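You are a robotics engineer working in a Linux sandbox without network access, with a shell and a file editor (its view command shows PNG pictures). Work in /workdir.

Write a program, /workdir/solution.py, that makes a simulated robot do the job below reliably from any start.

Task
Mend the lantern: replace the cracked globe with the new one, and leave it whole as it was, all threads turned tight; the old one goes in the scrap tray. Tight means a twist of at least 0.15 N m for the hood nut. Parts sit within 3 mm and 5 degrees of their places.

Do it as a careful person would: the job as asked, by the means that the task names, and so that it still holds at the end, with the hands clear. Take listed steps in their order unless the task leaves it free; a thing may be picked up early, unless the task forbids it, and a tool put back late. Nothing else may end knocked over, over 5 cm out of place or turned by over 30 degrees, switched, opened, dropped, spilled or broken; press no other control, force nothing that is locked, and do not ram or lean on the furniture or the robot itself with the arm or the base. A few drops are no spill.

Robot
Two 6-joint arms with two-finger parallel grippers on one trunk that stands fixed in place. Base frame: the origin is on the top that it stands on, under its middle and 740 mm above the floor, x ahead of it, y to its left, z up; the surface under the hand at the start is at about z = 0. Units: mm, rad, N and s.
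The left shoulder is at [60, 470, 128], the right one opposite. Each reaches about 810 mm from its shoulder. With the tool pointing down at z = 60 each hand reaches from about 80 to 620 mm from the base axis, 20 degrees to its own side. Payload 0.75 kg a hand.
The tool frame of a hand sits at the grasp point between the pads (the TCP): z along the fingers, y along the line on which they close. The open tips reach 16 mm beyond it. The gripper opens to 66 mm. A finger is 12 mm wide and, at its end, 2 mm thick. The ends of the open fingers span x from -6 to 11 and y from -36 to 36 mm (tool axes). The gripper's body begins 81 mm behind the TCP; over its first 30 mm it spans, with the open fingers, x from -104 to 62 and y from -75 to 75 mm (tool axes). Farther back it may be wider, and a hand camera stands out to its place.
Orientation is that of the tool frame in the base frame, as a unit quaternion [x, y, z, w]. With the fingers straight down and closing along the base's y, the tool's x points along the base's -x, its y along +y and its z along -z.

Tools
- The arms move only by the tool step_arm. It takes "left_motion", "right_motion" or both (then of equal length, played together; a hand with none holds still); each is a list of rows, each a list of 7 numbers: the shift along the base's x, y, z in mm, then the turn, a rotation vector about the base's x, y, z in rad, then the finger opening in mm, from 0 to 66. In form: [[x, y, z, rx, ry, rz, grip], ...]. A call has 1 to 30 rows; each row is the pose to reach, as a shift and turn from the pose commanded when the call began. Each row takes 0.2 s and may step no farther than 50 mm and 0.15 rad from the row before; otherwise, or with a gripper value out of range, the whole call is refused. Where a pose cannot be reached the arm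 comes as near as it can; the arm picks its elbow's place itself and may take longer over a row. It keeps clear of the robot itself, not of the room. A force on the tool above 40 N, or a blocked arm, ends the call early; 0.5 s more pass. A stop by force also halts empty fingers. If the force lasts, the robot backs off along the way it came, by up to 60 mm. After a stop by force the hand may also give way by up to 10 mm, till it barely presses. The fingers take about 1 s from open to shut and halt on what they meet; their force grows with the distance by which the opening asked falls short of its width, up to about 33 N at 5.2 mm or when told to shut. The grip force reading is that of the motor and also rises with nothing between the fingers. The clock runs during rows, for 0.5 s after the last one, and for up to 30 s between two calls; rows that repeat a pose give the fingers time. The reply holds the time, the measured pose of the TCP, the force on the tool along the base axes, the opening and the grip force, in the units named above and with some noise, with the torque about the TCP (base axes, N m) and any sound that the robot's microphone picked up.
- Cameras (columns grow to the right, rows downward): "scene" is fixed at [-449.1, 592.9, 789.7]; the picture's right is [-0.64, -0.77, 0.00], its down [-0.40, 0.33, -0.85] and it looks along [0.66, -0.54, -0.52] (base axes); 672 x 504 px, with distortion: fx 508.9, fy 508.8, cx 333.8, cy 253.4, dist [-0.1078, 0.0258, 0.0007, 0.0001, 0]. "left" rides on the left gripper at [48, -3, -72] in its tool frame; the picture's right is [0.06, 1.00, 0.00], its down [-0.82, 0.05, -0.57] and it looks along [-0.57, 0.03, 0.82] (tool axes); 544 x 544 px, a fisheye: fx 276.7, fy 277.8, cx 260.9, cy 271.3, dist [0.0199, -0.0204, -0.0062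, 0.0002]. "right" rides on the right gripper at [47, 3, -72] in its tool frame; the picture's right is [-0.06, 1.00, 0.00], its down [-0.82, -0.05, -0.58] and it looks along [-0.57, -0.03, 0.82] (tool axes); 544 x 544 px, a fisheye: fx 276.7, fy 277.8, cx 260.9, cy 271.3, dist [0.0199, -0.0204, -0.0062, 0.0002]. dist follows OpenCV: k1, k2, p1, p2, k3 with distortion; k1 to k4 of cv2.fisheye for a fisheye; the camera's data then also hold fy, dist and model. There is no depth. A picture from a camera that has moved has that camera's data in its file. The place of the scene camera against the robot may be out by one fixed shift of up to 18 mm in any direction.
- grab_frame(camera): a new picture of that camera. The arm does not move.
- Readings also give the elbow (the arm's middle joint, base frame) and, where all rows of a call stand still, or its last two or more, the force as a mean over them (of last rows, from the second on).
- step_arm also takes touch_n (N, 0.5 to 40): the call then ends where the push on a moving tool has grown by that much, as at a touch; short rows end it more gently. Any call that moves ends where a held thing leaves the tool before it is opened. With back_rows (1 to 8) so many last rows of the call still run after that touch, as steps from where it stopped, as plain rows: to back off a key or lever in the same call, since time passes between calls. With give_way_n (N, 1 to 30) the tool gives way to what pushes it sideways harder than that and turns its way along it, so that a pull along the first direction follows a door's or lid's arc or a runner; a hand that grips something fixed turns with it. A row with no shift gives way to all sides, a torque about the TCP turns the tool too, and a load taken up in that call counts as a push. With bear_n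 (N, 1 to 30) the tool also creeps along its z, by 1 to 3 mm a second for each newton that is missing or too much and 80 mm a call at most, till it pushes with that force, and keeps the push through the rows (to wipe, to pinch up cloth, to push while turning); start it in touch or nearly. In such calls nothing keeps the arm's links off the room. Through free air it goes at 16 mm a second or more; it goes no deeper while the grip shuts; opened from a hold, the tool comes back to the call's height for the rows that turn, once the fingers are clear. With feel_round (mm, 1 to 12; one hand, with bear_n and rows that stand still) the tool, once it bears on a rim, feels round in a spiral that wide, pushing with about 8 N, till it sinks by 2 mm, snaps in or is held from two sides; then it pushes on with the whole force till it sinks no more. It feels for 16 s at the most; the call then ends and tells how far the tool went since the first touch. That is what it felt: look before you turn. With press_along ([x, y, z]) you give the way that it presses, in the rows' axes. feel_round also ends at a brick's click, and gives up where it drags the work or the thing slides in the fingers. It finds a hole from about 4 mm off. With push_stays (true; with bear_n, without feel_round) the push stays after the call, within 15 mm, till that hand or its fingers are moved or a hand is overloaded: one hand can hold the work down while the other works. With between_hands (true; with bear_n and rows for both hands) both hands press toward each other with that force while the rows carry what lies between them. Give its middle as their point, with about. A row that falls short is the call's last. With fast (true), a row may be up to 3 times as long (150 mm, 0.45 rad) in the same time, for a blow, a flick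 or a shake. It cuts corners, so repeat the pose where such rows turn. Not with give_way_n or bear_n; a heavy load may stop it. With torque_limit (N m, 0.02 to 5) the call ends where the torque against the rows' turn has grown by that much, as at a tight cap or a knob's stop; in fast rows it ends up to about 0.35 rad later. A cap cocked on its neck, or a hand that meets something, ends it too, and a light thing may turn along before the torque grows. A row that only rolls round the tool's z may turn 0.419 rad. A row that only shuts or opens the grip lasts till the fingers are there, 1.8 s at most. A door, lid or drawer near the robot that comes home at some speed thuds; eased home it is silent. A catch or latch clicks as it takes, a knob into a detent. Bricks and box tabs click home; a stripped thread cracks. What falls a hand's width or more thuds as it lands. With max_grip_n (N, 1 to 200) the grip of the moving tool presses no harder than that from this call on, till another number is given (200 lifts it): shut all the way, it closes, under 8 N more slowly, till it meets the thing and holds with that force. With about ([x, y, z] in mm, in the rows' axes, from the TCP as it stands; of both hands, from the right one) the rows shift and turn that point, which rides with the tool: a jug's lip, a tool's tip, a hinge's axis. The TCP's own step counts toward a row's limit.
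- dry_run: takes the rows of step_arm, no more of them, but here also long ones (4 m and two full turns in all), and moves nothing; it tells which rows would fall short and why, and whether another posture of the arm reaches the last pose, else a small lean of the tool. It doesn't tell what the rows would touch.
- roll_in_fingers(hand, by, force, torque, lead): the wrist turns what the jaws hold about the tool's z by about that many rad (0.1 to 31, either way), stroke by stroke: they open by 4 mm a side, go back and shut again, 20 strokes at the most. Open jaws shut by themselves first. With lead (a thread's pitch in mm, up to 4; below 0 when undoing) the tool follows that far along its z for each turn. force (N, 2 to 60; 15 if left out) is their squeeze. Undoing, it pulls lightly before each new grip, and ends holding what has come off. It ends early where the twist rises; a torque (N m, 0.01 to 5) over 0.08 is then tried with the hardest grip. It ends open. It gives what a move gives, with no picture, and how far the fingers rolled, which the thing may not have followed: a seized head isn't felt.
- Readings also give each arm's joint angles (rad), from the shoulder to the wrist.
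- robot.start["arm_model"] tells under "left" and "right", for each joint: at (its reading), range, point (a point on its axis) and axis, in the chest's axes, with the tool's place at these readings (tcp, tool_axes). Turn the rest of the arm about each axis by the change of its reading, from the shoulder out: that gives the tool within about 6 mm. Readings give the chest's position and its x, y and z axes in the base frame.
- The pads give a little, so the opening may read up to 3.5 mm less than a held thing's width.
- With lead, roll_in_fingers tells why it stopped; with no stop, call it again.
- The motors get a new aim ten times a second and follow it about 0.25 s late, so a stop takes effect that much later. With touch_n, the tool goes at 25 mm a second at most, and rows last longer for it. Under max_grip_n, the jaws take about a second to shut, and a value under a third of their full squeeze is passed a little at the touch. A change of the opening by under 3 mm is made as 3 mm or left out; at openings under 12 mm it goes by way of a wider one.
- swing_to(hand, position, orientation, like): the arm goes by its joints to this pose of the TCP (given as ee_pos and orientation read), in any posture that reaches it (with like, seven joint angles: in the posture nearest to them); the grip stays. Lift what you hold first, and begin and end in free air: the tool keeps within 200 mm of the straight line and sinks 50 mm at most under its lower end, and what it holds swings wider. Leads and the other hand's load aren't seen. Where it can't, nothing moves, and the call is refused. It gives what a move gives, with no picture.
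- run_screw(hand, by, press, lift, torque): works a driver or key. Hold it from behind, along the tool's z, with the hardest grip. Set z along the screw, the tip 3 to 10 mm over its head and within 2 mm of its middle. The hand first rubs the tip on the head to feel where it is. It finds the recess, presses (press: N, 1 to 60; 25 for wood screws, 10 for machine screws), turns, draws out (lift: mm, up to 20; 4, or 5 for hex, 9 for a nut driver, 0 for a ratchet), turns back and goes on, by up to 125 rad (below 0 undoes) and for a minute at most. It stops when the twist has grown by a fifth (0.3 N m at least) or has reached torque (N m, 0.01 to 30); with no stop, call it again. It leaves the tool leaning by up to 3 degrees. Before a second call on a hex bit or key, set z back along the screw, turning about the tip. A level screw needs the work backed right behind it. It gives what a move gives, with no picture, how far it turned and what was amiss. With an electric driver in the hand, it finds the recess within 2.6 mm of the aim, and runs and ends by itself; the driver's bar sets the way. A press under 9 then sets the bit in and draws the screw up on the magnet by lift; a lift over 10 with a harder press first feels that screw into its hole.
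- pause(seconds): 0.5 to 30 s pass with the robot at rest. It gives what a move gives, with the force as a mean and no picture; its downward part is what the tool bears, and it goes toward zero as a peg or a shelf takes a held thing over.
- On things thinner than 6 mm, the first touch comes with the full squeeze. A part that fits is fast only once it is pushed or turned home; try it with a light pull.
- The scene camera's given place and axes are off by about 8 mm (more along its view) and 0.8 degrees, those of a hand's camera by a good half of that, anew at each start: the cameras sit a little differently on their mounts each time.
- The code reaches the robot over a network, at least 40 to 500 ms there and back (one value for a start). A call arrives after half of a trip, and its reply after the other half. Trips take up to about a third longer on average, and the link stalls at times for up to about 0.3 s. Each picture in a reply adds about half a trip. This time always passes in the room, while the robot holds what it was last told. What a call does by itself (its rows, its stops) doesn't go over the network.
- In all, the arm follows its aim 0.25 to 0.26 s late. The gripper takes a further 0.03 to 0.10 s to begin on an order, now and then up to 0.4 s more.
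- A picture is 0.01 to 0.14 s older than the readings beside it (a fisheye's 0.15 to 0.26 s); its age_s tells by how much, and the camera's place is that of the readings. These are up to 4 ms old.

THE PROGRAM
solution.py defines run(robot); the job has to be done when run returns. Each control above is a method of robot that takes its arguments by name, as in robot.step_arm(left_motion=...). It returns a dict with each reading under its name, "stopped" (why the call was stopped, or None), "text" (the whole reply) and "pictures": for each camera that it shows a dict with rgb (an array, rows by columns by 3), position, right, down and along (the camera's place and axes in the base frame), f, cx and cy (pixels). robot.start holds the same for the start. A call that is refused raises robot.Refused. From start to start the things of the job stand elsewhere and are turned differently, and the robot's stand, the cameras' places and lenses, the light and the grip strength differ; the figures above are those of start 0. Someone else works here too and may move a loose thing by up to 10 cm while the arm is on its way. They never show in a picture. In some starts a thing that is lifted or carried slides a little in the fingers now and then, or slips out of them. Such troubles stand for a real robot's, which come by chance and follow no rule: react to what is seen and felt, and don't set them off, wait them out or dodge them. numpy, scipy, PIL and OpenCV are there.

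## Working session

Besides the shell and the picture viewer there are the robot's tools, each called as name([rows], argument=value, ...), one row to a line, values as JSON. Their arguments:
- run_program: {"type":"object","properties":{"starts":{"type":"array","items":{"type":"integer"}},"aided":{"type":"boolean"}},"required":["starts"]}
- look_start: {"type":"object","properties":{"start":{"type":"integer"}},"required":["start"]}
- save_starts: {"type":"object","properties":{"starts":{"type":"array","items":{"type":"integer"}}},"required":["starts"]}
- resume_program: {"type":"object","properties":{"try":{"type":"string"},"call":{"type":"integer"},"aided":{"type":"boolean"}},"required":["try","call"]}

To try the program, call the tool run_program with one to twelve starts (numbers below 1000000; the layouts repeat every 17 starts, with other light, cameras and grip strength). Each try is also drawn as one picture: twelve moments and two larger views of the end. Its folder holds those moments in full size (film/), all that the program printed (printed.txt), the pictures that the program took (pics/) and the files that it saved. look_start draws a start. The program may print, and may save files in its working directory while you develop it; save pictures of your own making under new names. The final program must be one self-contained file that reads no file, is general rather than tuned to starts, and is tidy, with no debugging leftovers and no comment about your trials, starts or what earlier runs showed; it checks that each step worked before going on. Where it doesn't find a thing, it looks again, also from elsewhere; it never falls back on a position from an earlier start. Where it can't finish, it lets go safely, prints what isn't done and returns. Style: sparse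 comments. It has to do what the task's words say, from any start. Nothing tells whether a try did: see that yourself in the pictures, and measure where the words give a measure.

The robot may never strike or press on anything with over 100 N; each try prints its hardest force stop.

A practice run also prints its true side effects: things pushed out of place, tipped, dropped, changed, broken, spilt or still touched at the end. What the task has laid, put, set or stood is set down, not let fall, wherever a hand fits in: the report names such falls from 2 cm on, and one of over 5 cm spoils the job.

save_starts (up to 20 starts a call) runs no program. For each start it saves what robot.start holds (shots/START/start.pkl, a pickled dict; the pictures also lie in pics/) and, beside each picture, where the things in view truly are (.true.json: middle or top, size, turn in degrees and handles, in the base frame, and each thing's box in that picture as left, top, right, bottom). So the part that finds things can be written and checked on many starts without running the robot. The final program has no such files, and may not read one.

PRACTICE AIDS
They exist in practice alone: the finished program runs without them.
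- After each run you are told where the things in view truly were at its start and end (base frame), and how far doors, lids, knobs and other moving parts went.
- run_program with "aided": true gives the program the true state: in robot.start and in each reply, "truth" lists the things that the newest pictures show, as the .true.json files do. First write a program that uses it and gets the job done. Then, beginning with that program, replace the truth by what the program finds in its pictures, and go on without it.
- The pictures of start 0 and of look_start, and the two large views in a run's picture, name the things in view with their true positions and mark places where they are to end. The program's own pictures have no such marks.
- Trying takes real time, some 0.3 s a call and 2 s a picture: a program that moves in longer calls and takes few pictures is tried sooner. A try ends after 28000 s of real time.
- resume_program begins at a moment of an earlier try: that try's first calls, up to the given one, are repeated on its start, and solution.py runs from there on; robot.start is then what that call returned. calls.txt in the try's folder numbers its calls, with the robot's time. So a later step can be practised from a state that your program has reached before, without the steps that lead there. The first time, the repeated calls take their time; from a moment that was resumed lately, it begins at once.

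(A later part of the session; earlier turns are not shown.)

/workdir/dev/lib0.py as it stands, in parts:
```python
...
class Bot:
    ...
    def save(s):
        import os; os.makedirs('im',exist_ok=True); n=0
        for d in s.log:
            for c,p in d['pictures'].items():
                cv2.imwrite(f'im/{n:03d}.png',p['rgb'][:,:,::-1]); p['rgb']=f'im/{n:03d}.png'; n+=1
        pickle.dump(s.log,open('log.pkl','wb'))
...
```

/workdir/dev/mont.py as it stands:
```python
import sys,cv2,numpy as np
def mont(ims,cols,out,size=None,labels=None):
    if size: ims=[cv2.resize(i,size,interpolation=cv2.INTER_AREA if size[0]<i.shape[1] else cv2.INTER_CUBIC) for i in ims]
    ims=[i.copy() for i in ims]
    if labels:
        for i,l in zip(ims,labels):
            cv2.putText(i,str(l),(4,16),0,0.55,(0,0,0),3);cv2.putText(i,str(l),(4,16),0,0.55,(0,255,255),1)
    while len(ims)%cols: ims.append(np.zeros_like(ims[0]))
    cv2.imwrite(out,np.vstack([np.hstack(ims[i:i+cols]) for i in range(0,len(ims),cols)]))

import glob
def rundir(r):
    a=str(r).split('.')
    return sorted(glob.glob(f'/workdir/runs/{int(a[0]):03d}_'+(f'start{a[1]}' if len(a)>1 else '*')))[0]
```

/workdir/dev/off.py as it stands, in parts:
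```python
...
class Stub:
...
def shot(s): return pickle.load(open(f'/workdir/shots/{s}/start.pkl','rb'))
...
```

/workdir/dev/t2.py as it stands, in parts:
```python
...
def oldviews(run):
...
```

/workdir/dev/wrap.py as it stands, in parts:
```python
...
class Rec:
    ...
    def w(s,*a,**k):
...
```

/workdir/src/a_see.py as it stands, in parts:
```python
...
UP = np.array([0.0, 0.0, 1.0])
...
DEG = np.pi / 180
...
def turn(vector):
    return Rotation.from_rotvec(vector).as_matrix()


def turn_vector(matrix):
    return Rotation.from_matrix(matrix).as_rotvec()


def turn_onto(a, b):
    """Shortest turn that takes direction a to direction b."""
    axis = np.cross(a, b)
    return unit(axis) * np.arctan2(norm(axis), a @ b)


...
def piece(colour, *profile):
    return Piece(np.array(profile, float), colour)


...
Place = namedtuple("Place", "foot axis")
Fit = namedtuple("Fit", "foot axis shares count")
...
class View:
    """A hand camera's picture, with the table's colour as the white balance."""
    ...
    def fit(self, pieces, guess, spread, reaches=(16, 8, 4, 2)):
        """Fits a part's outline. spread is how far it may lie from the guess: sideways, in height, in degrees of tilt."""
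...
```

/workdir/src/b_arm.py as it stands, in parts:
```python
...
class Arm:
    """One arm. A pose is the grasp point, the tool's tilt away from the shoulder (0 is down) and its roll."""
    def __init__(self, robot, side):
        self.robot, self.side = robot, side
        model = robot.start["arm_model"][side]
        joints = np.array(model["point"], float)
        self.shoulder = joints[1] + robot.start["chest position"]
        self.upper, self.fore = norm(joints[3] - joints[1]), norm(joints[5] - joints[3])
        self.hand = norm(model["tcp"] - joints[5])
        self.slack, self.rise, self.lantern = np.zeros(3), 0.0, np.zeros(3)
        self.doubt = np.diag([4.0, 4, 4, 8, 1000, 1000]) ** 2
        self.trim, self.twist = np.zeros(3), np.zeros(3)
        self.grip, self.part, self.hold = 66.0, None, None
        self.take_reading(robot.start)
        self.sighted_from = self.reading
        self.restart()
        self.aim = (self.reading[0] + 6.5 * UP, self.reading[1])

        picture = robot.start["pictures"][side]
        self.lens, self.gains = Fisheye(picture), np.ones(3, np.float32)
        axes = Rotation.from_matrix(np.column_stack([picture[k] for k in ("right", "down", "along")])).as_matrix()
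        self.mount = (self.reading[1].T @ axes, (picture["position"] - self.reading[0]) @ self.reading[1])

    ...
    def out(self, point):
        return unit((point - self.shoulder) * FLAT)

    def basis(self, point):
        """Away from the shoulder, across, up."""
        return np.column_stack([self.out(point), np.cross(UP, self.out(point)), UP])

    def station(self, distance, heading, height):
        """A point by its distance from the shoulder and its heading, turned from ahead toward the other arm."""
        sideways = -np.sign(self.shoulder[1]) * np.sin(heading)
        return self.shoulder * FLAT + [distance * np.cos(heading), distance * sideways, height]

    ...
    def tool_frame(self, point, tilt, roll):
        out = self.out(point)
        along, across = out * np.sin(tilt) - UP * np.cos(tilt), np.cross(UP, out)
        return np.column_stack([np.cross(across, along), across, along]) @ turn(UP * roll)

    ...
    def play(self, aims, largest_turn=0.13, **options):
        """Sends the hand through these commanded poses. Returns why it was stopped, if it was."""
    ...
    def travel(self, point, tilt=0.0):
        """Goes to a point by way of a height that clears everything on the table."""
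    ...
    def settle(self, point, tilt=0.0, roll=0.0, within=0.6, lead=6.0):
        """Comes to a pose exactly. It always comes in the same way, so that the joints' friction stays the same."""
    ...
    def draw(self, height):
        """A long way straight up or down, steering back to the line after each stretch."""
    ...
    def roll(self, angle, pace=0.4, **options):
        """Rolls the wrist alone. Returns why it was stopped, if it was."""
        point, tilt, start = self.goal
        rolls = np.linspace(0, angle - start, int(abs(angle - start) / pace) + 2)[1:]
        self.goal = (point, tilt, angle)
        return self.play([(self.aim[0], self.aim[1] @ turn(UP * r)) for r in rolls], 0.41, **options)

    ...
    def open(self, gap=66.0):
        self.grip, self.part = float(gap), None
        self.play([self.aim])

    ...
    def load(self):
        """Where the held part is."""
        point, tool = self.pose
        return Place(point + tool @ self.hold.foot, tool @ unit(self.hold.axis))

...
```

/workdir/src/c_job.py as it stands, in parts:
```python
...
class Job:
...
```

```bash
cd /workdir; cat > dev/p1.py <<'EOF'

def real_run(robot):
    job=Job(robot); out=[]
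    for arm in job.arms:
        for d,z in ((310,245),(400,245),(480,245)):
            p=arm.station(d,-25*DEG if 0 else 10*DEG,z+0) if arm.side=='left' else None
            if p is None: continue
            p=arm.station(d,50*DEG,z)
            arm.travel(p+15*UP); arm.settle(p)
            q0=np.array(arm.reply[arm.side+'_joint angles']); s=0.55
            for r in [*np.arange(1,6)*s,*np.arange(4,-6,-1)*s,*np.arange(-4,6)*s]:
                arm.roll(r); arm.play([arm.aim]); P,R=arm.pose; g=arm.goal
                out.append(np.r_[d,r,(P-g[0])@arm.basis(P),turn_vector(R@arm.tool_frame(*g).T)@arm.basis(P)/DEG,(np.array(arm.reply[arm.side+'_joint angles'])-q0)[[0,1,3,4,5]]/DEG,q0[[0,1,3,4,5]]])
            arm.roll(0)
    np.save('out.npy',out)
EOF
cat > dev/probe.sh <<'EOF'
cd /workdir; cat src/a_see.py src/b_arm.py src/c_job.py dev/wrap.py dev/$1.py > solution.py; python3 -m py_compile solution.py && rm -rf __pycache__
EOF
bash dev/probe.sh p1
cat > dev/w.py <<'EOF'
exec(open('/workdir/dev/off.py').read()); exec(compile(open('/workdir/src/c_job.py').read(),'c_job','exec'))
class Run:
    def __init__(s,r):
        s.dir=rundir(r); L=pickle.load(open(s.dir+'/log.pkl','rb')); s.V=L['views']; s.start=L['start']; s.n=len(s.V)
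    def view(s,i):
        d=s.V[i]; a=Arm(Stub(s.start),d['side']); a.reading=d['reading']; a.gap=d['gap']; a.mount=d['mount']; a.slack=d['slack']; a.rise=d['rise']; a.gains=d['gains']
        v=View(a,dict(rgb=cv2.imread(f'{s.dir}/im/{i:03d}.png')[:,:,::-1])); v.d=d; return v
    def pic(s,i,k=1,crop=None):
        v=s.view(i); F=v.d['fits']; best={}
        for n,g,a,f in F:
            if n not in best or f[3]>best[n][3]: best[n]=f
        im=draw(v,[(globals()[n],Fit(*f)) for n,f in best.items() if f[3]>0 and n in globals()],k)
        if crop: x,y,w=[c*k for c in crop]; im=im[y:y+w,x:x+w]
        return im
if __name__=='__main__' and len(sys.argv)>2 and sys.argv[0].endswith('w.py'):
    items=[]
    for a in sys.argv[2:]:
        r,idx=a.split(':'); R=Run(r); items+=[(R,i%R.n,f'{r}:{i%R.n}') for i in np.atleast_1d(eval(idx)) if i<R.n]
    o=[int(x) for x in sys.argv[1].split(',')]
    mont([R.pic(i,2,o[2:] or None) for R,i,_ in items],o[0],'/workdir/view/a.png',size=(o[1],o[1]),labels=[l for *_,l in items])
EOF
python3 dev/w.py 3,480 15.5:17,19,12,15,10 15.6:7
python3 - <<'EOF'
exec(open('/workdir/dev/w.py').read().split("if __name__")[0])
R=Run('15.5')
for i in range(8,14): print(i,R.V[i]['truth']['hood nut'],R.V[i]['reading'][0],R.V[i]['rise'])
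EOF
```

```text
8 ([243.0, -139.0, 232.0], 0, -68.0) [ 237.3 -132.1  247.3] -2.6413734381292415
9 ([241.0, -142.0, 238.0], 0, -77.0) [ 237.7 -132.3  273.4] -3.011853202871178
10 ([241.0, -142.0, 238.0], 0, -77.0) [ 237.2 -135.9  272.9] -3.0516976432518277
11 ([240.0, -145.0, 265.0], 0, -78.0) [ 236.  -138.9  275.5] -3.027115338831664
12 ([251.0, -321.0, 51.0], 3, -101.0) [ 247.6 -318.2   62. ] -3.027115338831664
13 ([254.0, -317.0, 10.0], 0, -103.0) [ 238.  -136.8  299.3] -3.027115338831664
```

View /workdir/view/a.png

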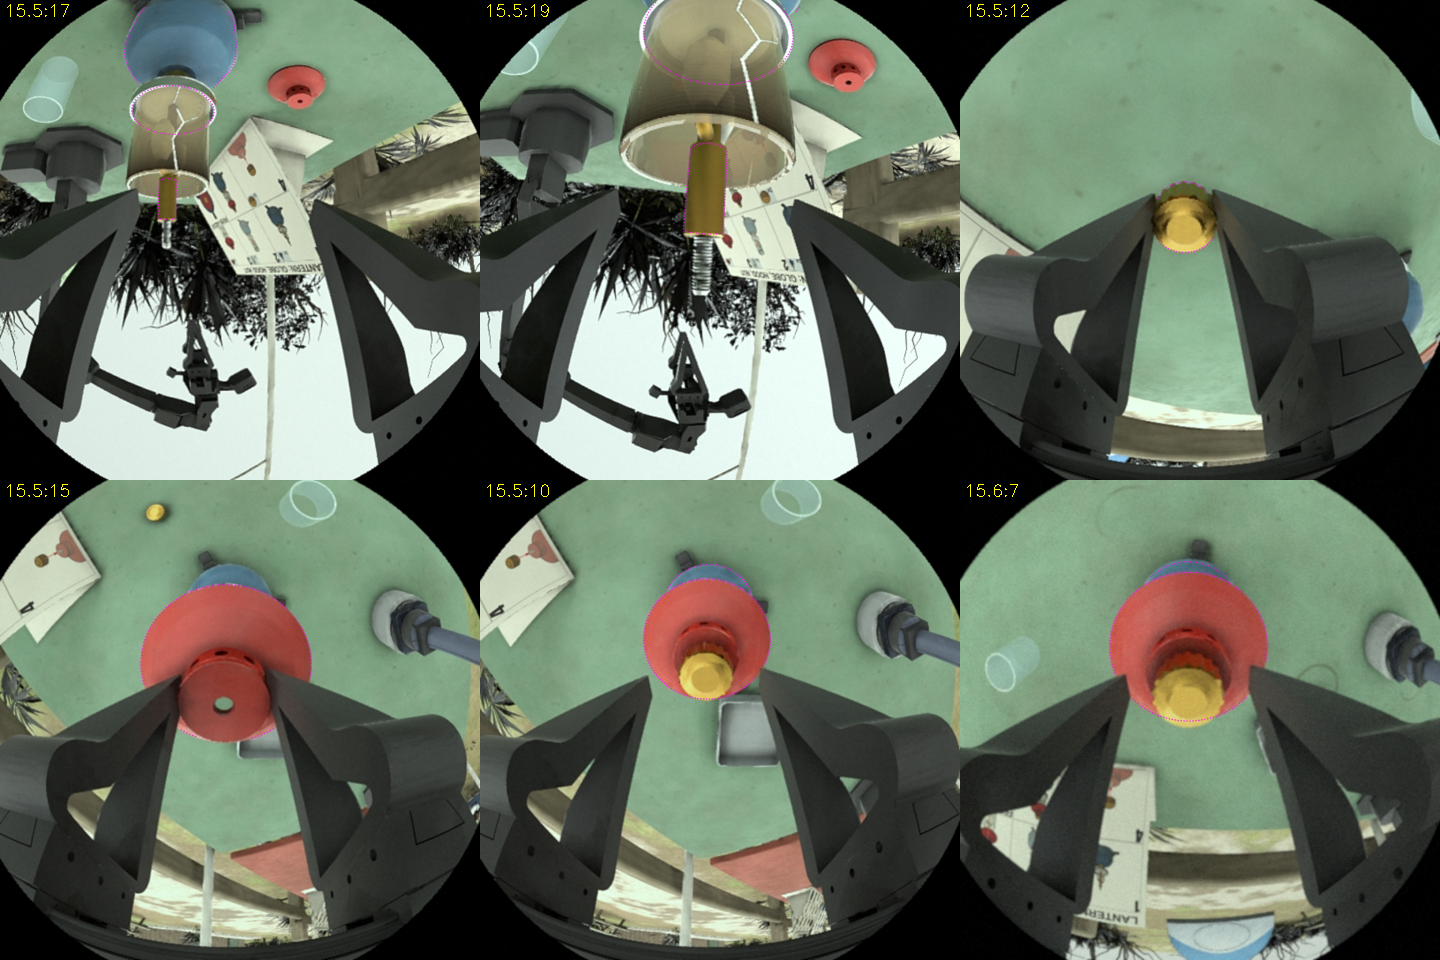

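run_program(starts=[7,8], aided=true)

```text
start 7: the program ran to its end; ended at 221 s after 167 calls; force stops 0; side effects: none; picture: runs/016_start7/film.png
truly, at the start (base frame, mm): canister lantern middle [163.0, -158.0, 118.0], turned -119.0 degrees; new globe middle [203.0, -362.0, 35.0], turned 167.0 degrees; lantern hood middle [151.0, -151.0, 206.0], turned -119.0 degrees; hood nut middle [151.0, -151.0, 232.0], turned -119.0 degrees; cracked globe middle [151.0, -151.0, 159.0], turned -119.0 degrees; scrap tray top [167.0, 92.0, 4.0], turned -56.0 degrees; leaflet middle [419.0, -326.0, 133.0], turned -81.0 degrees
truly, at the end (base frame, mm): canister lantern middle [163.0, -158.0, 118.0], turned -119.0 degrees; new globe middle [203.0, -362.0, 35.0], turned 167.0 degrees; lantern hood middle [151.0, -151.0, 206.0], turned -119.0 degrees; hood nut middle [151.0, -151.0, 232.0], turned -119.0 degrees; cracked globe middle [151.0, -151.0, 159.0], turned -119.0 degrees; scrap tray top [167.0, 92.0, 4.0], turned -56.0 degrees; scrap tray middle [167.0, 92.0, 14.0], turned -56.0 degrees; leaflet middle [419.0, -326.0, 133.0], turned -81.0 degrees
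sim 220 real 249 calls 167 views 0

start 8: the program ran to its end; ended at 207 s after 162 calls; force stops 0; side effects: none; picture: runs/016_start8/film.png
truly, at the start (base frame, mm): canister lantern middle [183.0, -183.0, 118.0], turned -142.0 degrees; new globe middle [154.0, -340.0, 35.0], turned -6.0 degrees; lantern hood middle [174.0, -172.0, 206.0], turned -142.0 degrees; hood nut middle [174.0, -172.0, 232.0], turned -142.0 degrees; cracked globe middle [174.0, -172.0, 159.0], turned -142.0 degrees; scrap tray top [188.0, 28.0, 4.0], turned -85.0 degrees; leaflet middle [523.0, -407.0, 133.0], turned -96.0 degrees
truly, at the end (base frame, mm): canister lantern middle [183.0, -183.0, 118.0], turned -142.0 degrees; new globe middle [154.0, -340.0, 35.0], turned -6.0 degrees; lantern hood middle [174.0, -172.0, 206.0], turned -142.0 degrees; hood nut middle [174.0, -172.0, 232.0], turned -142.0 degrees; cracked globe middle [174.0, -172.0, 159.0], turned -142.0 degrees; scrap tray top [188.0, 28.0, 4.0], turned -85.0 degrees; scrap tray middle [188.0, 28.0, 14.0], turned -85.0 degrees; leaflet middle [523.0, -407.0, 133.0], turned -96.0 degrees
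sim 207 real 236 calls 162 views 0
```

```bash
cd /workdir; python3 - <<'EOF'
import numpy as np
np.set_printoptions(precision=1,suppress=True,linewidth=200)
for s in (7,8):
    o=np.load(f'runs/016_start{s}/out.npy')
    for d in (310,480):
        a=o[o[:,0]==d]; print(s,d,a[0,13:].round(2).tolist())
        for r in a[::2] if s==8 else a: print(f'{r[1]:5.2f}',r[2:5],r[5:7],r[8:13])
EOF
```

```text
7 310 [0.87, -0.16, 1.7, 0.0, 1.6]
 0.55 [-0.9  0.3 -0.4] [-0.2 -0. ] [ 0.  -0.2  0.3  0.2  0.2]
 1.10 [-2.7 -1.3  0.2] [-0.6  0.4] [ 0.  -0.2  0.2  0.7  0.7]
 1.65 [-3.3 -1.1  1. ] [-0.7  0.7] [ 0.  -0.2  0.   0.7  1.1]
 2.20 [-3.6 -1.   0.9] [-0.8  0.9] [ 0.  -0.1 -0.1  0.7  1.3]
 2.75 [-3.2 -0.6  1. ] [-0.5  1.3] [ 0.   0.2 -0.4  0.5  1.6]
 2.20 [-1.9 -0.7  1. ] [-0.6  0.9] [ 0.   0.2 -0.4  0.6  1.2]
 1.65 [-0.6 -1.8  0.8] [-0.9  0.5] [ 0.   0.2 -0.4  0.8  0.9]
 1.10 [-0.2 -1.6  0.7] [-0.9  0.3] [-0.1  0.2 -0.4  0.8  0.7]
 0.55 [-0.2 -0.8  0.7] [-0.7  0. ] [-0.1 -0.1 -0.1  0.7  0.3]
 0.00 [-0.5  0.2  0.8] [-0.4 -0.2] [-0.1 -0.3  0.1  0.4  0.2]
-0.55 [-1.1  1.4  0.8] [ 0.2 -0.1] [ 0.  -0.3  0.1 -0.1  0.3]
-1.10 [-2.1  2.1  1.1] [0.9 0.1] [ 0.3 -0.3  0.1 -0.8  0.5]
-1.65 [-3.4  1.6  0.8] [0.9 0.6] [ 0.5 -0.2  0.1 -0.8  1. ]
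-2.20 [-3.3  1.3  0.8] [0.9 0.8] [ 0.5 -0.1 -0.1 -0.8  1.2]
-2.75 [-2.8 -0.2  1.6] [0.4 1.2] [ 0.5  0.2 -0.5 -0.4  1.6]
-2.20 [-1.6  0.4  1.8] [0.6 0.8] [ 0.5  0.2 -0.6 -0.6  1.3]
-1.65 [-0.7  0.5  1.6] [0.7 0.6] [ 0.6  0.2 -0.5 -0.6  1. ]
-1.10 [-0.8  0.4  0.5] [0.7 0.2] [ 0.6  0.  -0.1 -0.6  0.6]
-0.55 [-1.6 -0.1  0.6] [0.6 0. ] [ 0.5 -0.3  0.1 -0.5  0.4]
 0.00 [-0.9 -1.8  0.4] [-0.1 -0.3] [ 0.5 -0.3  0.3  0.1  0. ]
 0.55 [-1.7 -1.4  0.6] [-0.3 -0.2] [ 0.3 -0.4  0.3  0.3  0.2]
 1.10 [-2.6 -1.9  0.6] [-0.8  0.1] [ 0.  -0.4  0.3  0.8  0.5]
 1.65 [-4.6 -1.6  1.2] [-0.8  0.7] [ 0.  -0.4  0.2  0.8  1.1]
 2.20 [-4.7 -1.4  1.2] [-0.9  1. ] [ 0.  -0.2  0.   0.7  1.4]
 2.75 [-3.5 -0.9  1.1] [-0.5  1.1] [ 0.   0.  -0.2  0.6  1.4]
7 480 [0.88, 0.47, 0.84, -0.01, 1.83]
 0.55 [-1.7 -2.2  0.4] [-0.2  0.2] [0.  0.  0.  0.6 0.5]
 1.10 [-2.6 -2.2  1.8] [-0.3  0.3] [ 0.  -0.1 -0.3  0.7  0.9]
 1.65 [-4.3 -3.2  3.3] [-0.5  0.7] [ 0.  -0.1 -0.5  0.8  1.5]
 2.20 [-4.5 -2.8  7.8] [-0.4  0.4] [ 0.  -0.1 -1.4  0.8  2.1]
 2.75 [-4.9 -1.5  8.7] [-0.1  0.7] [ 0.   0.1 -1.9  0.4  2.6]
 2.20 [-3.4 -2.5  7.5] [-0.4  0.3] [ 0.   0.2 -1.7  0.8  2. ]
 1.65 [-2.8 -3.4  3.5] [-0.7  0.5] [ 0.   0.2 -0.9  1.   1.5]
 1.10 [-2.4 -2.5  0.2] [-0.4  0.5] [ 0.   0.1 -0.2  0.8  0.8]
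 0.55 [-2.6 -1.8  0.1] [-0.2  0.2] [ 0.  -0.3  0.5  0.5  0.2]
 0.00 [-2.6 -0.2 -0.4] [0.4 0.2] [ 0.  -0.4  0.8  0.   0.1]
-0.55 [-2.8  0.5  0.1] [0.7 0.1] [ 0.  -0.5  0.8 -0.2  0. ]
-1.10 [-3.8  0.6  4.2] [1. 0.] [ 0.2 -0.5  0.  -0.6  0.8]
-1.65 [-4.6  0.6  7.7] [1.1 0.1] [ 0.2 -0.5 -0.7 -0.7  1.5]
-2.20 [-5.2 -0.4  8.3] [0.8 0.2] [ 0.2 -0.3 -1.1 -0.5  1.8]
-2.75 [-5.  -1.3  8.2] [0.6 0.6] [ 0.2  0.  -1.6 -0.2  2.4]
-2.20 [-3.  -0.4  7. ] [0.9 0.3] [ 0.2  0.3 -1.8 -0.6  2.1]
-1.65 [-1.8 -0.4  3.2] [0.9 0.3] [ 0.3  0.3 -1.1 -0.6  1.3]
-1.10 [-0.8 -0.7  0.1] [0.9 0.4] [ 0.3  0.2 -0.3 -0.5  0.6]
-0.55 [-1.2 -1.  -0.8] [0.8 0.1] [ 0.3 -0.1  0.4 -0.4  0.1]
 0.00 [-1.3 -2.8 -0.7] [0.4 0. ] [ 0.3 -0.2  0.4  0.1  0. ]
 0.55 [-2.6 -4.5  0. ] [-0.3  0.3] [ 0.3 -0.2  0.4  0.6  0.4]
 1.10 [-3.3 -4.2  1.7] [-0.4  0.4] [ 0.2 -0.3  0.1  0.7  0.7]
 1.65 [-3.4 -4.1  8.1] [-0.4 -0.2] [ 0.1 -0.2 -1.2  0.8  1.5]
 2.20 [-4.8 -4.3  8.2] [-0.4  0.4] [ 0.1 -0.1 -1.4  0.8  2.1]
 2.75 [-3.6 -2.5  7.6] [-0.   0.4] [ 0.1  0.2 -1.7  0.4  2.1]
8 310 [0.87, -0.16, 1.69, -0.0, 1.62]
 0.55 [ 0.1 -1.1  0.1] [-0.4  0.3] [ 0.  -0.2  0.3  0.4 -0.2]
 1.65 [-2.4 -1.6  0.4] [-0.8  1.1] [-0.2 -0.2  0.3  0.8  0.4]
 2.75 [-3.2 -0.8  0.2] [-0.4  2. ] [-0.2  0.2  0.   0.5  1.2]
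 1.65 [-0.7 -1.6  0.3] [-0.9  1.1] [-0.3  0.2 -0.1  1.   0.5]
 0.55 [ 0.2 -0.1  0.3] [-0.4  0.3] [-0.3 -0.2  0.3  0.5 -0.3]
-0.55 [-0.7 -0.1 -0.2] [0.5 0.3] [ 0.3 -0.3  0.6 -0.4 -0.3]
-1.65 [-3.5 -0.4  0.2] [0.7 1.2] [ 0.6 -0.3  0.5 -0.6  0.5]
-2.75 [-3.6 -2.2  0.1] [0.3 2.1] [ 0.6  0.2  0.  -0.2  1.3]
-1.65 [-0.6 -0.6  0.2] [0.9 1.2] [ 0.6  0.2  0.  -0.7  0.5]
-0.55 [-0.1 -1.7 -0.5] [0.5 0.3] [ 0.6 -0.2  0.4 -0.4 -0.4]
 0.55 [-1.  -1.5  0.1] [-0.4  0.4] [ 0.  -0.4  0.6  0.4 -0.3]
 1.65 [-2.8 -1.5  0.4] [-0.8  1. ] [-0.3 -0.4  0.5  0.9  0.3]
 2.75 [-3.2  0.1  0.1] [-0.3  1.8] [-0.2  0.2  0.   0.4  1.1]
8 480 [0.87, 0.47, 0.85, 0.0, 1.82]
 0.55 [-0.4 -1.8 -0.6] [-0.6 -0.1] [0.  0.  0.  0.4 0.1]
 1.65 [-2.9 -2.5  3.3] [-0.9  0.3] [ 0.   0.  -0.8  0.6  1.2]
 2.75 [-2.9 -2.4  7.4] [-0.7  0.6] [ 0.   0.6 -2.7  0.6  2.8]
 1.65 [-0.7 -2.6  1.8] [-0.9  0.3] [ 0.   0.6 -1.5  0.8  1.4]
 0.55 [-1.1 -1.1 -0.3] [-0.4  0.2] [ 0.   0.1 -0.3  0.3  0.5]
-0.55 [-1.1 -0.2  0. ] [ 0.4 -0.3] [ 0.2 -0.2  0.1 -0.5  0. ]
-1.65 [-3.7  0.2  7.1] [0.8 0.1] [ 0.3 -0.1 -1.5 -0.9  1.8]
-2.75 [-2.5 -2.4  6.6] [0.2 0.6] [ 0.3  0.8 -2.8 -0.3  2.8]
-1.65 [-0.8 -0.9  2.7] [0.6 0.5] [ 0.4  0.8 -2.  -0.7  1.8]
-0.55 [-0.2 -1.2 -0.6] [0.7 0.1] [ 0.4  0.4 -0.7 -0.7  0.6]
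 0.55 [-0.2 -4.  -0.9] [-0.3 -0.3] [ 0.4 -0.2  0.3  0.1 -0.3]
 1.65 [-3.9 -3.   6.8] [-0.7  0.3] [ 0.  -0.2 -1.3  0.7  1.8]
 2.75 [-3.5 -1.6  7.2] [-0.3  0.8] [ 0.   0.6 -2.7  0.2  2.9]
```

```bash
cd /workdir; python3 - <<'EOF'
exec(open('/workdir/dev/off.py').read())
D=np.diag([-1.,1,-1])
for s in range(17):
    st=shot(s); print(s,*[(turn_vector(Rotation.from_quat(st[h+'_orientation']).as_matrix()@D)/DEG).round(1) for h in('right','left')],st['right_ee_pos'],st['left_ee_pos'])
EOF
python3 - <<'EOF'
s=open('/workdir/src/b_arm.py').read()
s=s.replace("self.aim = (self.reading[0] + 6.5 * UP, self.reading[1])","""point, tool = self.reading
        self.aim = (point + 6.5 * UP, turn(turn_onto(tool[:, 2], -UP)) @ tool)""")
open('/workdir/src/b_arm.py','w').write(s)
EOF
sed -i 's/((310,245),(400,245),(480,245))/((310,245),(480,245))/' dev/p1.py; bash dev/probe.sh p1
```

```text
0 [-0.5  0.7  0.1] [-0.1  0.9  0. ] [261.3, -327.9, 368.4] [301.3, 470.8, 363.1]
1 [-0.9  0.8  0.2] [ 0.1  1.  -0.2] [302.3, -184.8, 366.5] [300.8, 469.2, 361.3]
2 [-0.6  0.8  0. ] [-0.1  0.9 -0.1] [263.5, -326.0, 367.8] [301.2, 470.8, 362.8]
3 [-0.9  0.5  0.3] [0.  0.9 0. ] [256.6, -133.1, 366.9] [301.1, 470.8, 360.8]
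4 [0.1 1.  0.2] [ 0.8  0.3 -0.2] [300.0, -470.1, 324.0] [259.4, 130.3, 365.6]
5 [-0.3  0.7  0.1] [ 0.1  1.  -0.2] [268.3, -361.2, 368.6] [301.3, 469.6, 363.5]
6 [-0.6  0.7  0.2] [0.2 0.8 0.1] [275.5, -315.4, 367.9] [300.9, 469.1, 363.1]
7 [-0.3  0.7  0. ] [0.1 0.9 0. ] [250.1, -336.6, 389.6] [300.1, 469.1, 324.1]
8 [-0.5  0.7  0. ] [-0.1  1.  -0.2] [269.0, -321.3, 368.2] [301.0, 470.1, 363.6]
9 [-0.6  0.8  0.1] [0.1 0.9 0. ] [288.4, -303.7, 390.9] [300.3, 469.3, 323.9]
10 [-0.1  0.9 -0.1] [ 0.1  1.  -0.5] [300.1, -469.9, 324.0] [300.4, 469.6, 323.7]
11 [-0.5  0.7  0.1] [ 0.1  0.9 -0.5] [255.2, -332.4, 368.1] [300.8, 469.6, 362.8]
12 [-0.7  0.9  0.3] [ 0.1  1.  -0.5] [284.4, -210.7, 366.7] [301.0, 469.4, 360.3]
13 [-0.6  0.6  0.1] [ 0.   1.  -0.1] [290.0, -302.3, 367.7] [301.3, 471.1, 363.3]
14 [0.  0.9 0.2] [0.1 0.9 0. ] [300.3, -470.4, 324.4] [300.5, 469.2, 324.4]
15 [-0.5  0.7  0.1] [ 0.1  0.9 -0.6] [259.3, -328.9, 368.4] [300.8, 468.6, 362.6]
16 [-0.6  0.8  0.2] [0.1 0.9 0. ] [298.6, -294.2, 367.4] [300.8, 469.0, 361.6]
```

run_program(starts=[7,8], aided=true)

```text
start 7: the program ran to its end; ended at 149 s after 112 calls; force stops 0; side effects: none; picture: runs/017_start7/film.png
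truly, at the start (base frame, mm): canister lantern middle [163.0, -158.0, 118.0], turned -119.0 degrees; new globe middle [203.0, -362.0, 35.0], turned 167.0 degrees; lantern hood middle [151.0, -151.0, 206.0], turned -119.0 degrees; hood nut middle [151.0, -151.0, 232.0], turned -119.0 degrees; cracked globe middle [151.0, -151.0, 159.0], turned -119.0 degrees; scrap tray top [167.0, 92.0, 4.0], turned -56.0 degrees; leaflet middle [419.0, -326.0, 133.0], turned -81.0 degrees
truly, at the end (base frame, mm): canister lantern middle [163.0, -158.0, 118.0], turned -119.0 degrees; new globe middle [203.0, -362.0, 35.0], turned 167.0 degrees; lantern hood middle [151.0, -151.0, 206.0], turned -119.0 degrees; hood nut middle [151.0, -151.0, 232.0], turned -119.0 degrees; cracked globe middle [151.0, -151.0, 159.0], turned -119.0 degrees; scrap tray top [167.0, 92.0, 4.0], turned -56.0 degrees; scrap tray middle [167.0, 92.0, 14.0], turned -56.0 degrees; leaflet middle [419.0, -326.0, 133.0], turned -81.0 degrees
sim 149 real 173 calls 112 views 0

start 8: the program ran to its end; ended at 138 s after 108 calls; force stops 0; side effects: none; picture: runs/017_start8/film.png
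truly, at the start (base frame, mm): canister lantern middle [183.0, -183.0, 118.0], turned -142.0 degrees; new globe middle [154.0, -340.0, 35.0], turned -6.0 degrees; lantern hood middle [174.0, -172.0, 206.0], turned -142.0 degrees; hood nut middle [174.0, -172.0, 232.0], turned -142.0 degrees; cracked globe middle [174.0, -172.0, 159.0], turned -142.0 degrees; scrap tray top [188.0, 28.0, 4.0], turned -85.0 degrees; leaflet middle [523.0, -407.0, 133.0], turned -96.0 degrees
truly, at the end (base frame, mm): canister lantern middle [183.0, -183.0, 118.0], turned -142.0 degrees; new globe middle [154.0, -340.0, 35.0], turned -6.0 degrees; lantern hood middle [174.0, -172.0, 206.0], turned -142.0 degrees; hood nut middle [174.0, -172.0, 232.0], turned -142.0 degrees; cracked globe middle [174.0, -172.0, 159.0], turned -142.0 degrees; scrap tray top [188.0, 28.0, 4.0], turned -85.0 degrees; scrap tray middle [188.0, 28.0, 14.0], turned -85.0 degrees; leaflet middle [523.0, -407.0, 133.0], turned -96.0 degrees
sim 138 real 161 calls 108 views 0
```

```bash
cd /workdir; python3 - <<'EOF'
import numpy as np
np.set_printoptions(precision=1,suppress=True,linewidth=200)
for s in (7,8):
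    o=np.load(f'runs/017_start{s}/out.npy')
    for d in (310,480):
        a=o[o[:,0]==d]; print(s,d,a[0,13:].round(2).tolist())
        for r in a[::2]: print(f'{r[1]:5.2f}',r[2:5],r[5:7],r[8:13])
EOF
```

```text
7 310 [0.87, -0.16, 1.69, 0.0, 1.61]
 0.55 [0.2 0.3 0.4] [ 0.1 -0.2] [ 0.1 -0.3  0.3 -0.2 -0.3]
 1.65 [0.  0.2 0.5] [ 0.1 -0.3] [ 0.2 -0.4  0.4 -0.2 -0.5]
 2.75 [-0.3 -0.2  0.7] [ 0.  -0.4] [ 0.2 -0.5  0.5 -0.1 -0.6]
 1.65 [-1.2  0.2  1.1] [ 0.2 -0.2] [ 0.2 -0.6  0.5 -0.2 -0.4]
 0.55 [-1.2  0.8  1.3] [ 0.4 -0.3] [ 0.2 -0.6  0.5 -0.4 -0.4]
-0.55 [-1.9 -0.   1.4] [ 0.1 -0.2] [ 0.2 -0.6  0.5 -0.1 -0.1]
-1.65 [-1.5 -0.6  1.6] [ 0.  -0.3] [ 0.2 -0.6  0.5  0.1 -0.2]
-2.75 [-0.8 -0.7  1.5] [-0.1 -0.5] [ 0.2 -0.6  0.4  0.1 -0.5]
-1.65 [-1.4 -0.8  1.5] [-0.1 -0.3] [ 0.2 -0.7  0.4  0.1 -0.3]
-0.55 [-2.2  0.   1.7] [ 0.1 -0.2] [ 0.2 -0.7  0.4 -0.1 -0.1]
 0.55 [-2.   0.4  1.9] [ 0.3 -0.2] [ 0.2 -0.7  0.4 -0.2 -0.1]
 1.65 [-1.3  0.5  1.6] [ 0.3 -0.5] [ 0.2 -0.7  0.5 -0.3 -0.4]
 2.75 [-0.8 -0.7  1.9] [-0.1 -0.6] [ 0.2 -0.7  0.5  0.  -0.6]
7 480 [0.87, 0.48, 0.84, 0.0, 1.83]
 0.55 [-0.4  0.9 -0.5] [-0.1  0.1] [ 0.1 -0.2  0.3  0.1 -0.2]
 1.65 [-0.8  0.3 -0.3] [0. 0.] [ 0.2 -0.4  0.6  0.  -0.4]
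 2.75 [-1.6 -1.   1.8] [-0.3  0. ] [ 0.2 -0.5  0.3  0.3 -0.1]
 1.65 [-0.9 -0.9  2.3] [-0.1 -0.3] [ 0.2 -0.6  0.3  0.1 -0.3]
 0.55 [-0.8 -0.6  3.4] [-0.  -0.6] [ 0.3 -0.6  0.1  0.  -0.3]
-0.55 [-2.  -0.7  4.7] [-0.  -0.3] [ 0.3 -0.6  0.   0.   0.2]
-1.65 [-2.5 -2.2  5.8] [-0.5 -0.3] [ 0.3 -0.6 -0.3  0.5  0.4]
-2.75 [-0.3 -1.8  5.7] [-0.4 -0.8] [ 0.3 -0.6 -0.3  0.4 -0.2]
-1.65 [-1.8 -1.2  3.9] [-0.2 -0.3] [ 0.3 -0.6  0.1  0.2  0. ]
-0.55 [-1.  -1.4  4.9] [-0.2 -0.6] [ 0.3 -0.6  0.   0.2 -0.1]
 0.55 [-1.  -0.3  5.1] [ 0.1 -0.7] [ 0.3 -0.7  0.  -0.1 -0.1]
 1.65 [-1.1 -1.2  2.7] [-0.  -0.4] [ 0.3 -0.7  0.4  0.  -0.4]
 2.75 [-1.7 -1.4  4.9] [-0.1 -0.5] [ 0.3 -0.7  0.1  0.1  0. ]
8 310 [0.87, -0.16, 1.69, 0.0, 1.61]
 0.55 [-0.1 -0.6  0.7] [0.1 0. ] [ 0.3  0.   0.1 -0.1  0. ]
 1.65 [ 0.4 -1.2  0.5] [-0.1 -0.2] [ 0.3 -0.1  0.2 -0.1 -0.3]
 2.75 [-0.1 -0.9  0.3] [ 0.2 -0. ] [ 0.3 -0.1  0.2 -0.1 -0.3]
 1.65 [-0.5 -0.7  0.4] [ 0.2 -0.1] [ 0.4 -0.3  0.4 -0.3 -0.3]
 0.55 [-1.9 -0.9  0.5] [0.2 0.2] [ 0.4 -0.3  0.4 -0.2  0.1]
-0.55 [-1.4 -1.1  0.5] [-0.1 -0.1] [ 0.2 -0.3  0.4  0.1 -0.1]
-1.65 [-0.9 -0.9  0.6] [ 0.  -0.3] [ 0.2 -0.3  0.4  0.  -0.3]
-2.75 [-1.3 -0.6  0.6] [ 0.  -0.1] [ 0.2 -0.4  0.5 -0.1 -0.3]
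-1.65 [-1.6 -1.6  0.6] [-0.  -0.1] [ 0.2 -0.4  0.5  0.2 -0.2]
-0.55 [-1.6 -1.1  0.8] [-0.1 -0.2] [ 0.2 -0.4  0.4  0.1 -0.1]
 0.55 [-2.1 -0.2  1. ] [-0.   0.1] [ 0.2 -0.4  0.4 -0.1  0.1]
 1.65 [-1.5 -0.9  1.1] [ 0.2 -0.1] [ 0.4 -0.4  0.4 -0.2 -0.1]
 2.75 [-1.4 -1.   1. ] [ 0.1 -0.2] [ 0.4 -0.4  0.4 -0.2 -0.2]
8 480 [0.87, 0.47, 0.84, 0.0, 1.83]
 0.55 [-0.6  0.1  1.3] [0.2 0. ] [ 0.2  0.   0.  -0.3  0.1]
 1.65 [-0.4 -0.3  0.3] [ 0.2 -0.1] [ 0.2 -0.2  0.4 -0.4 -0.4]
 2.75 [-1.1 -0.3  1. ] [ 0.3 -0. ] [ 0.3 -0.2  0.4 -0.5 -0.2]
 1.65 [-2.1 -1.1  2.3] [0.1 0.1] [ 0.3 -0.3  0.2 -0.3  0.2]
 0.55 [-2.2 -1.9  2.8] [ 0.1 -0.1] [ 0.3 -0.3  0.2 -0.2  0.2]
-0.55 [-1.1 -1.9  3.4] [ 0.1 -0.4] [ 0.3 -0.4  0.2 -0.1 -0.2]
-1.65 [-1.  -2.3  1.1] [ 0.  -0.3] [ 0.3 -0.5  0.7 -0.1 -0.6]
-2.75 [-1.  -1.8  1.5] [ 0.2 -0.4] [ 0.3 -0.6  0.8 -0.2 -0.6]
-1.65 [-1.2 -2.2  2.1] [ 0.1 -0.5] [ 0.4 -0.6  0.8  0.  -0.6]
-0.55 [-2.7 -2.6  2.8] [-0.1 -0.2] [ 0.3 -0.6  0.6  0.  -0.1]
 0.55 [-1.7 -2.4  5.6] [ 0.  -0.7] [ 0.3 -0.6  0.1 -0.1 -0.1]
 1.65 [-1.8 -1.2  5.5] [ 0.3 -0.6] [ 0.4 -0.7  0.2 -0.4 -0.2]
 2.75 [-1.9 -1.2  4.5] [ 0.3 -0.5] [ 0.4 -0.7  0.4 -0.4 -0.3]
```

```bash
cd /workdir; cat > dev/t5.py <<'EOF'
exec(open('/workdir/dev/w.py').read().split("if __name__")[0])
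exec(open('/workdir/dev/t2.py').read().split("if __name__")[0].split('\n',1)[1])
V=oldviews('11'); R=Run('15.5'); vs=[V[i][0] for i in (24,26,30,33,34)]+[R.view(11),R.view(12)]
ims=[]
for P in ([(11.2, 2.8), (12.4, 15), (11.3, 17.3), (4, 19.2)],[(12.1,3),(12.3,15),(11.5,17.5),(5,20)],[(12.2,3),(12.4,15),(12,17.3),(5,20)]):
    N=[piece(warm,*P)]; print(P)
    for v in vs:
        f=v.fit(N,Place(v.tcp+17*v.tool[:,2],-v.tool[:,2]),(4,6,1),(12,6,4,2)); print('  ',v.gap,v.tcp[2].round(),(f.foot-v.tcp)@v.tool,f.axis@v.tool/DEG,f.shares)
        if P[0][0]==12.1: ims.append(draw(v,[(N,f)],4)[660:1260,740:1340])
mont(ims,4,'view/a.png',size=(360,360))
print([(d['truth'],d['right_ee_pos']) if 0 else 0 for v,d in V[26:27]])
for i in (24,26,30,33): print([o['centre'] for o in V[i][1]['truth'] if o['name']=='hood nut'],V[i][0].tcp)
EOF
python3 dev/t5.py
```

```text
[(11.2, 2.8), (12.4, 15), (11.3, 17.3), (4, 19.2)]
   23.5 53.0 [ 5.44  0.45 18.22] [  0.57  -0.75 -57.29] [0.91]
   23.5 45.0 [ 5.49  0.27 18.18] [  0.31   0.04 -57.29] [0.84]
   23.5 30.0 [ 5.55  0.21 18.23] [ -0.44   0.41 -57.29] [0.89]
   40.5 22.0 [ 3.76 -0.06 13.72] [  1.52  -0.33 -57.27] [0.73]
   40.5 70.0 [ 2.75 -1.2  20.26] [ -0.06   0.21 -57.3 ] [0.04]
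   23.2 272.0 [ 3.01  0.38 13.88] [  0.11   0.03 -57.3 ] [0.59]
   23.2 59.0 [ 3.12  0.34 13.75] [ -0.06   0.36 -57.29] [0.86]
[(12.1, 3), (12.3, 15), (11.5, 17.5), (5, 20)]
   23.5 53.0 [ 3.38  0.16 21.64] [  0.01  -0.1  -57.3 ] [0.89]
   23.5 45.0 [ 3.38  0.17 21.63] [ -0.01  -0.21 -57.3 ] [0.89]
   23.5 30.0 [ 3.4   0.08 21.62] [ -0.24   0.04 -57.3 ] [0.91]
   40.5 22.0 [ 2.22 -0.58 16.17] [  0.75   1.62 -57.27] [0.82]
   40.5 70.0 [ 2.34  0.21 21.18] [  0.03  -0.06 -57.3 ] [0.06]
   23.2 272.0 [ 0.57  0.1  17.46] [ -0.41   0.25 -57.29] [0.55]
   23.2 59.0 [ 1.1   0.2  16.76] [ -0.29   0.04 -57.3 ] [0.87]
[(12.2, 3), (12.4, 15), (12, 17.3), (5, 20)]
   23.5 53.0 [ 2.82  0.06 23.  ] [  0.1   -0.25 -57.3 ] [0.89]
   23.5 45.0 [ 2.83  0.11 22.95] [  0.09  -0.48 -57.29] [0.89]
   23.5 30.0 [ 2.81  0.   23.01] [ -0.17  -0.08 -57.3 ] [0.91]
   40.5 22.0 [ 1.52 -0.58 17.15] [  2.88   1.4  -57.21] [0.84]
   40.5 70.0 [ 2.24  0.05 21.37] [  0.03  -0.05 -57.3 ] [0.06]
   23.2 272.0 [ 0.32  0.05 18.23] [  0.01   0.26 -57.3 ] [0.63]
   23.2 59.0 [ 0.4   0.1  18.09] [  0.04  -0.   -57.3 ] [0.86]
[0]
[[347.0, -210.0, 36.0]] [ 345.9 -205.6   53.2]
[[347.0, -211.0, 28.0]] [ 345.2 -206.1   44.6]
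[[347.0, -210.0, 13.0]] [ 346.2 -205.5   29.7]
[[348.0, -209.0, 10.0]] [ 345.8 -205.9   22. ]
```

View /workdir/view/a.png

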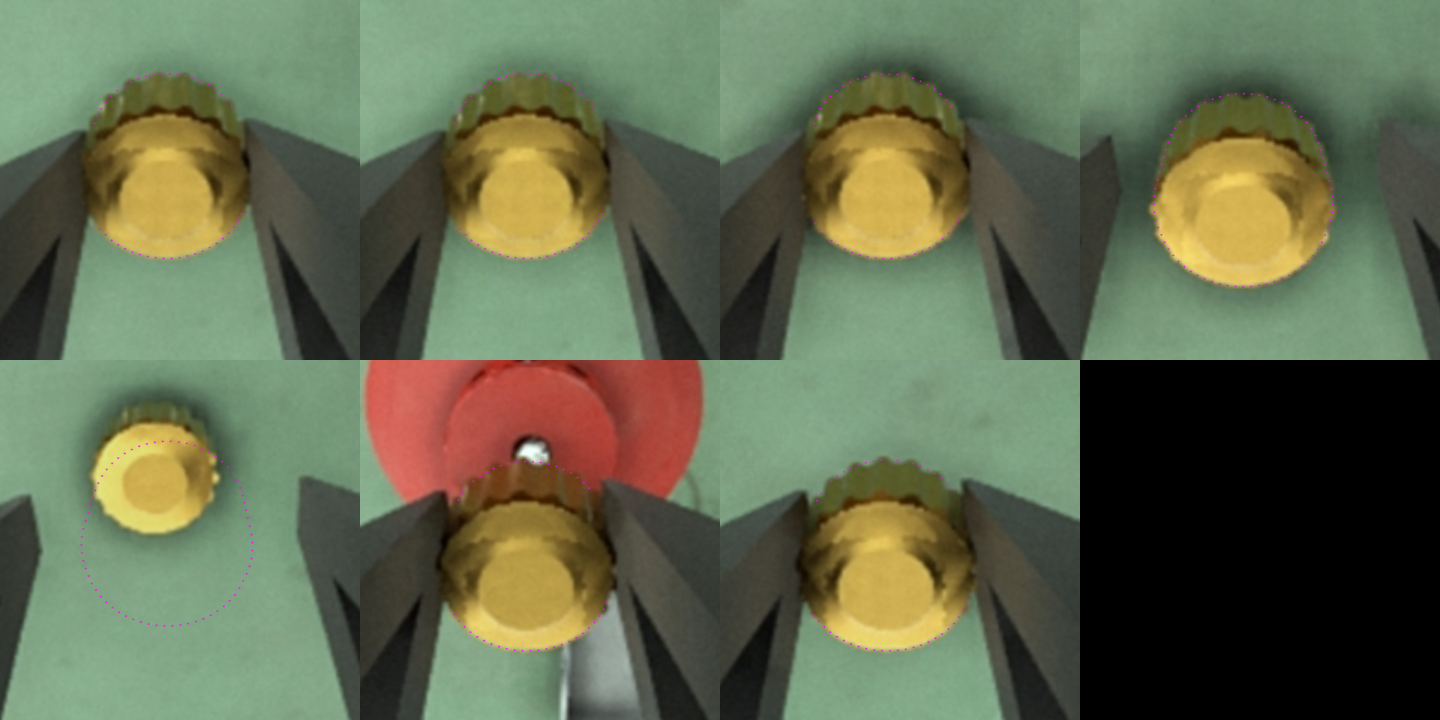

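```bash
cd /workdir; sed -i 's/NUT = \[piece(warm, .*/NUT = [piece(warm, (12.2, 3), (12.4, 15), (12, 17.3), (5, 20))]/' src/a_see.py; cat > dev/t6.py <<'EOF'
exec(open('/workdir/dev/w.py').read().split("if __name__")[0])
for r,i in (('15.6',7),('15.6',9),('15.6',10),('15.5',19),('15.5',23),('15.5',18)):
    R=Run(r)
    for n,g,a,f in R.V[i]['fits']: print(r,i,n,g[0],f[0]+200*f[1],f[1][:2]/DEG,f[2],f[3])
EOF
python3 dev/t6.py; python3 dev/w.py 3,500,160,0,220 15.6:7,9,10
```

```text
15.6 7 HOODED_LANTERN [ 233.18 -214.66    0.  ] [ 232.9  -214.96  199.75] [-0.61 -0.07] [0.04 0.83 0.  ] 116
15.6 7 HOODED_LANTERN [ 229.18 -221.66    0.  ] [ 232.92 -214.92  199.8 ] [-0.54  0.06] [0.07 0.84 0.  ] 117
15.6 7 HOODED_LANTERN [ 220.18 -209.66    0.  ] [ 232.9  -215.07  199.64] [-0.71 -0.51] [0.14 0.83 0.  ] 119
15.6 7 HOODED_LANTERN [ 217.18 -230.66    0.  ] [ 209.67 -241.48  198.45] [-0.96 -1.  ] [0.   0.03 0.  ] 5
15.6 9 HOODED_LANTERN [ 233.63 -213.81    0.  ] [ 233.27 -214.79  205.83] [-0.72  0.13] [0.07 0.82 0.  ] 113
15.6 9 HOODED_LANTERN [ 229.63 -220.81    0.  ] [ 233.38 -214.77  205.92] [-0.31  0.26] [0.2  0.82 0.  ] 117
15.6 9 HOODED_LANTERN [ 220.63 -208.81    0.  ] [ 233.31 -214.75  205.89] [-0.56  0.29] [0.21 0.82 0.  ] 117
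15.6 9 HOODED_LANTERN [ 217.63 -229.81    0.  ] [ 213.58 -236.13  196.28] [-0.86 -0.96] [0.   0.04 0.  ] 6
15.6 10 HOODED_LANTERN [ 233.19 -214.6     0.  ] [ 233.19 -214.89  199.57] [-0.54 -0.91] [0.2  0.83 0.  ] 120
15.6 10 HOODED_LANTERN [ 229.19 -221.6     0.  ] [ 233.21 -214.91  199.57] [-0.5  -0.97] [0.2  0.83 0.  ] 120
15.6 10 HOODED_LANTERN [ 220.19 -209.6     0.  ] [ 233.25 -214.91  199.59] [-0.35 -0.96] [0.21 0.83 0.  ] 120
15.6 10 HOODED_LANTERN [ 217.19 -230.6     0.  ] [ 209.46 -241.12  201.41] [-1.33 -0.84] [0.   0.03 0.  ] 5
15.5 19 BARE_LANTERN [ 239.95 -146.84    0.  ] [ 238.17 -141.04  200.9 ] [-1.06  1.15] [0.   0.15 0.64] 68
15.5 23 BARE_LANTERN [ 248.34 -164.94    0.  ] [ 238.65 -142.76  205.49] [-1.87  3.33] [0.   0.18 0.65] 87
15.5 18 BARE_LANTERN [ 239.97 -147.11    0.  ] [ 240.34 -146.35  199.5 ] [ 0.12 -0.67] [0.52 0.59 0.81] 102
15.5 18 BARE_LANTERN [ 235.97 -130.11    0.  ] [ 240.31 -146.14  199.42] [ 0.09 -0.48] [0.53 0.37 0.81] 88
15.5 18 BARE_LANTERN [ 244.97 -142.11    0.  ] [ 235.93 -131.9   201.49] [-0.96  3.25] [0.38 0.37 0.85] 83
15.5 18 BARE_LANTERN [ 229.97 -145.11    0.  ] [ 240.31 -146.18  199.6 ] [ 0.07 -0.58] [0.49 0.59 0.83] 100
```

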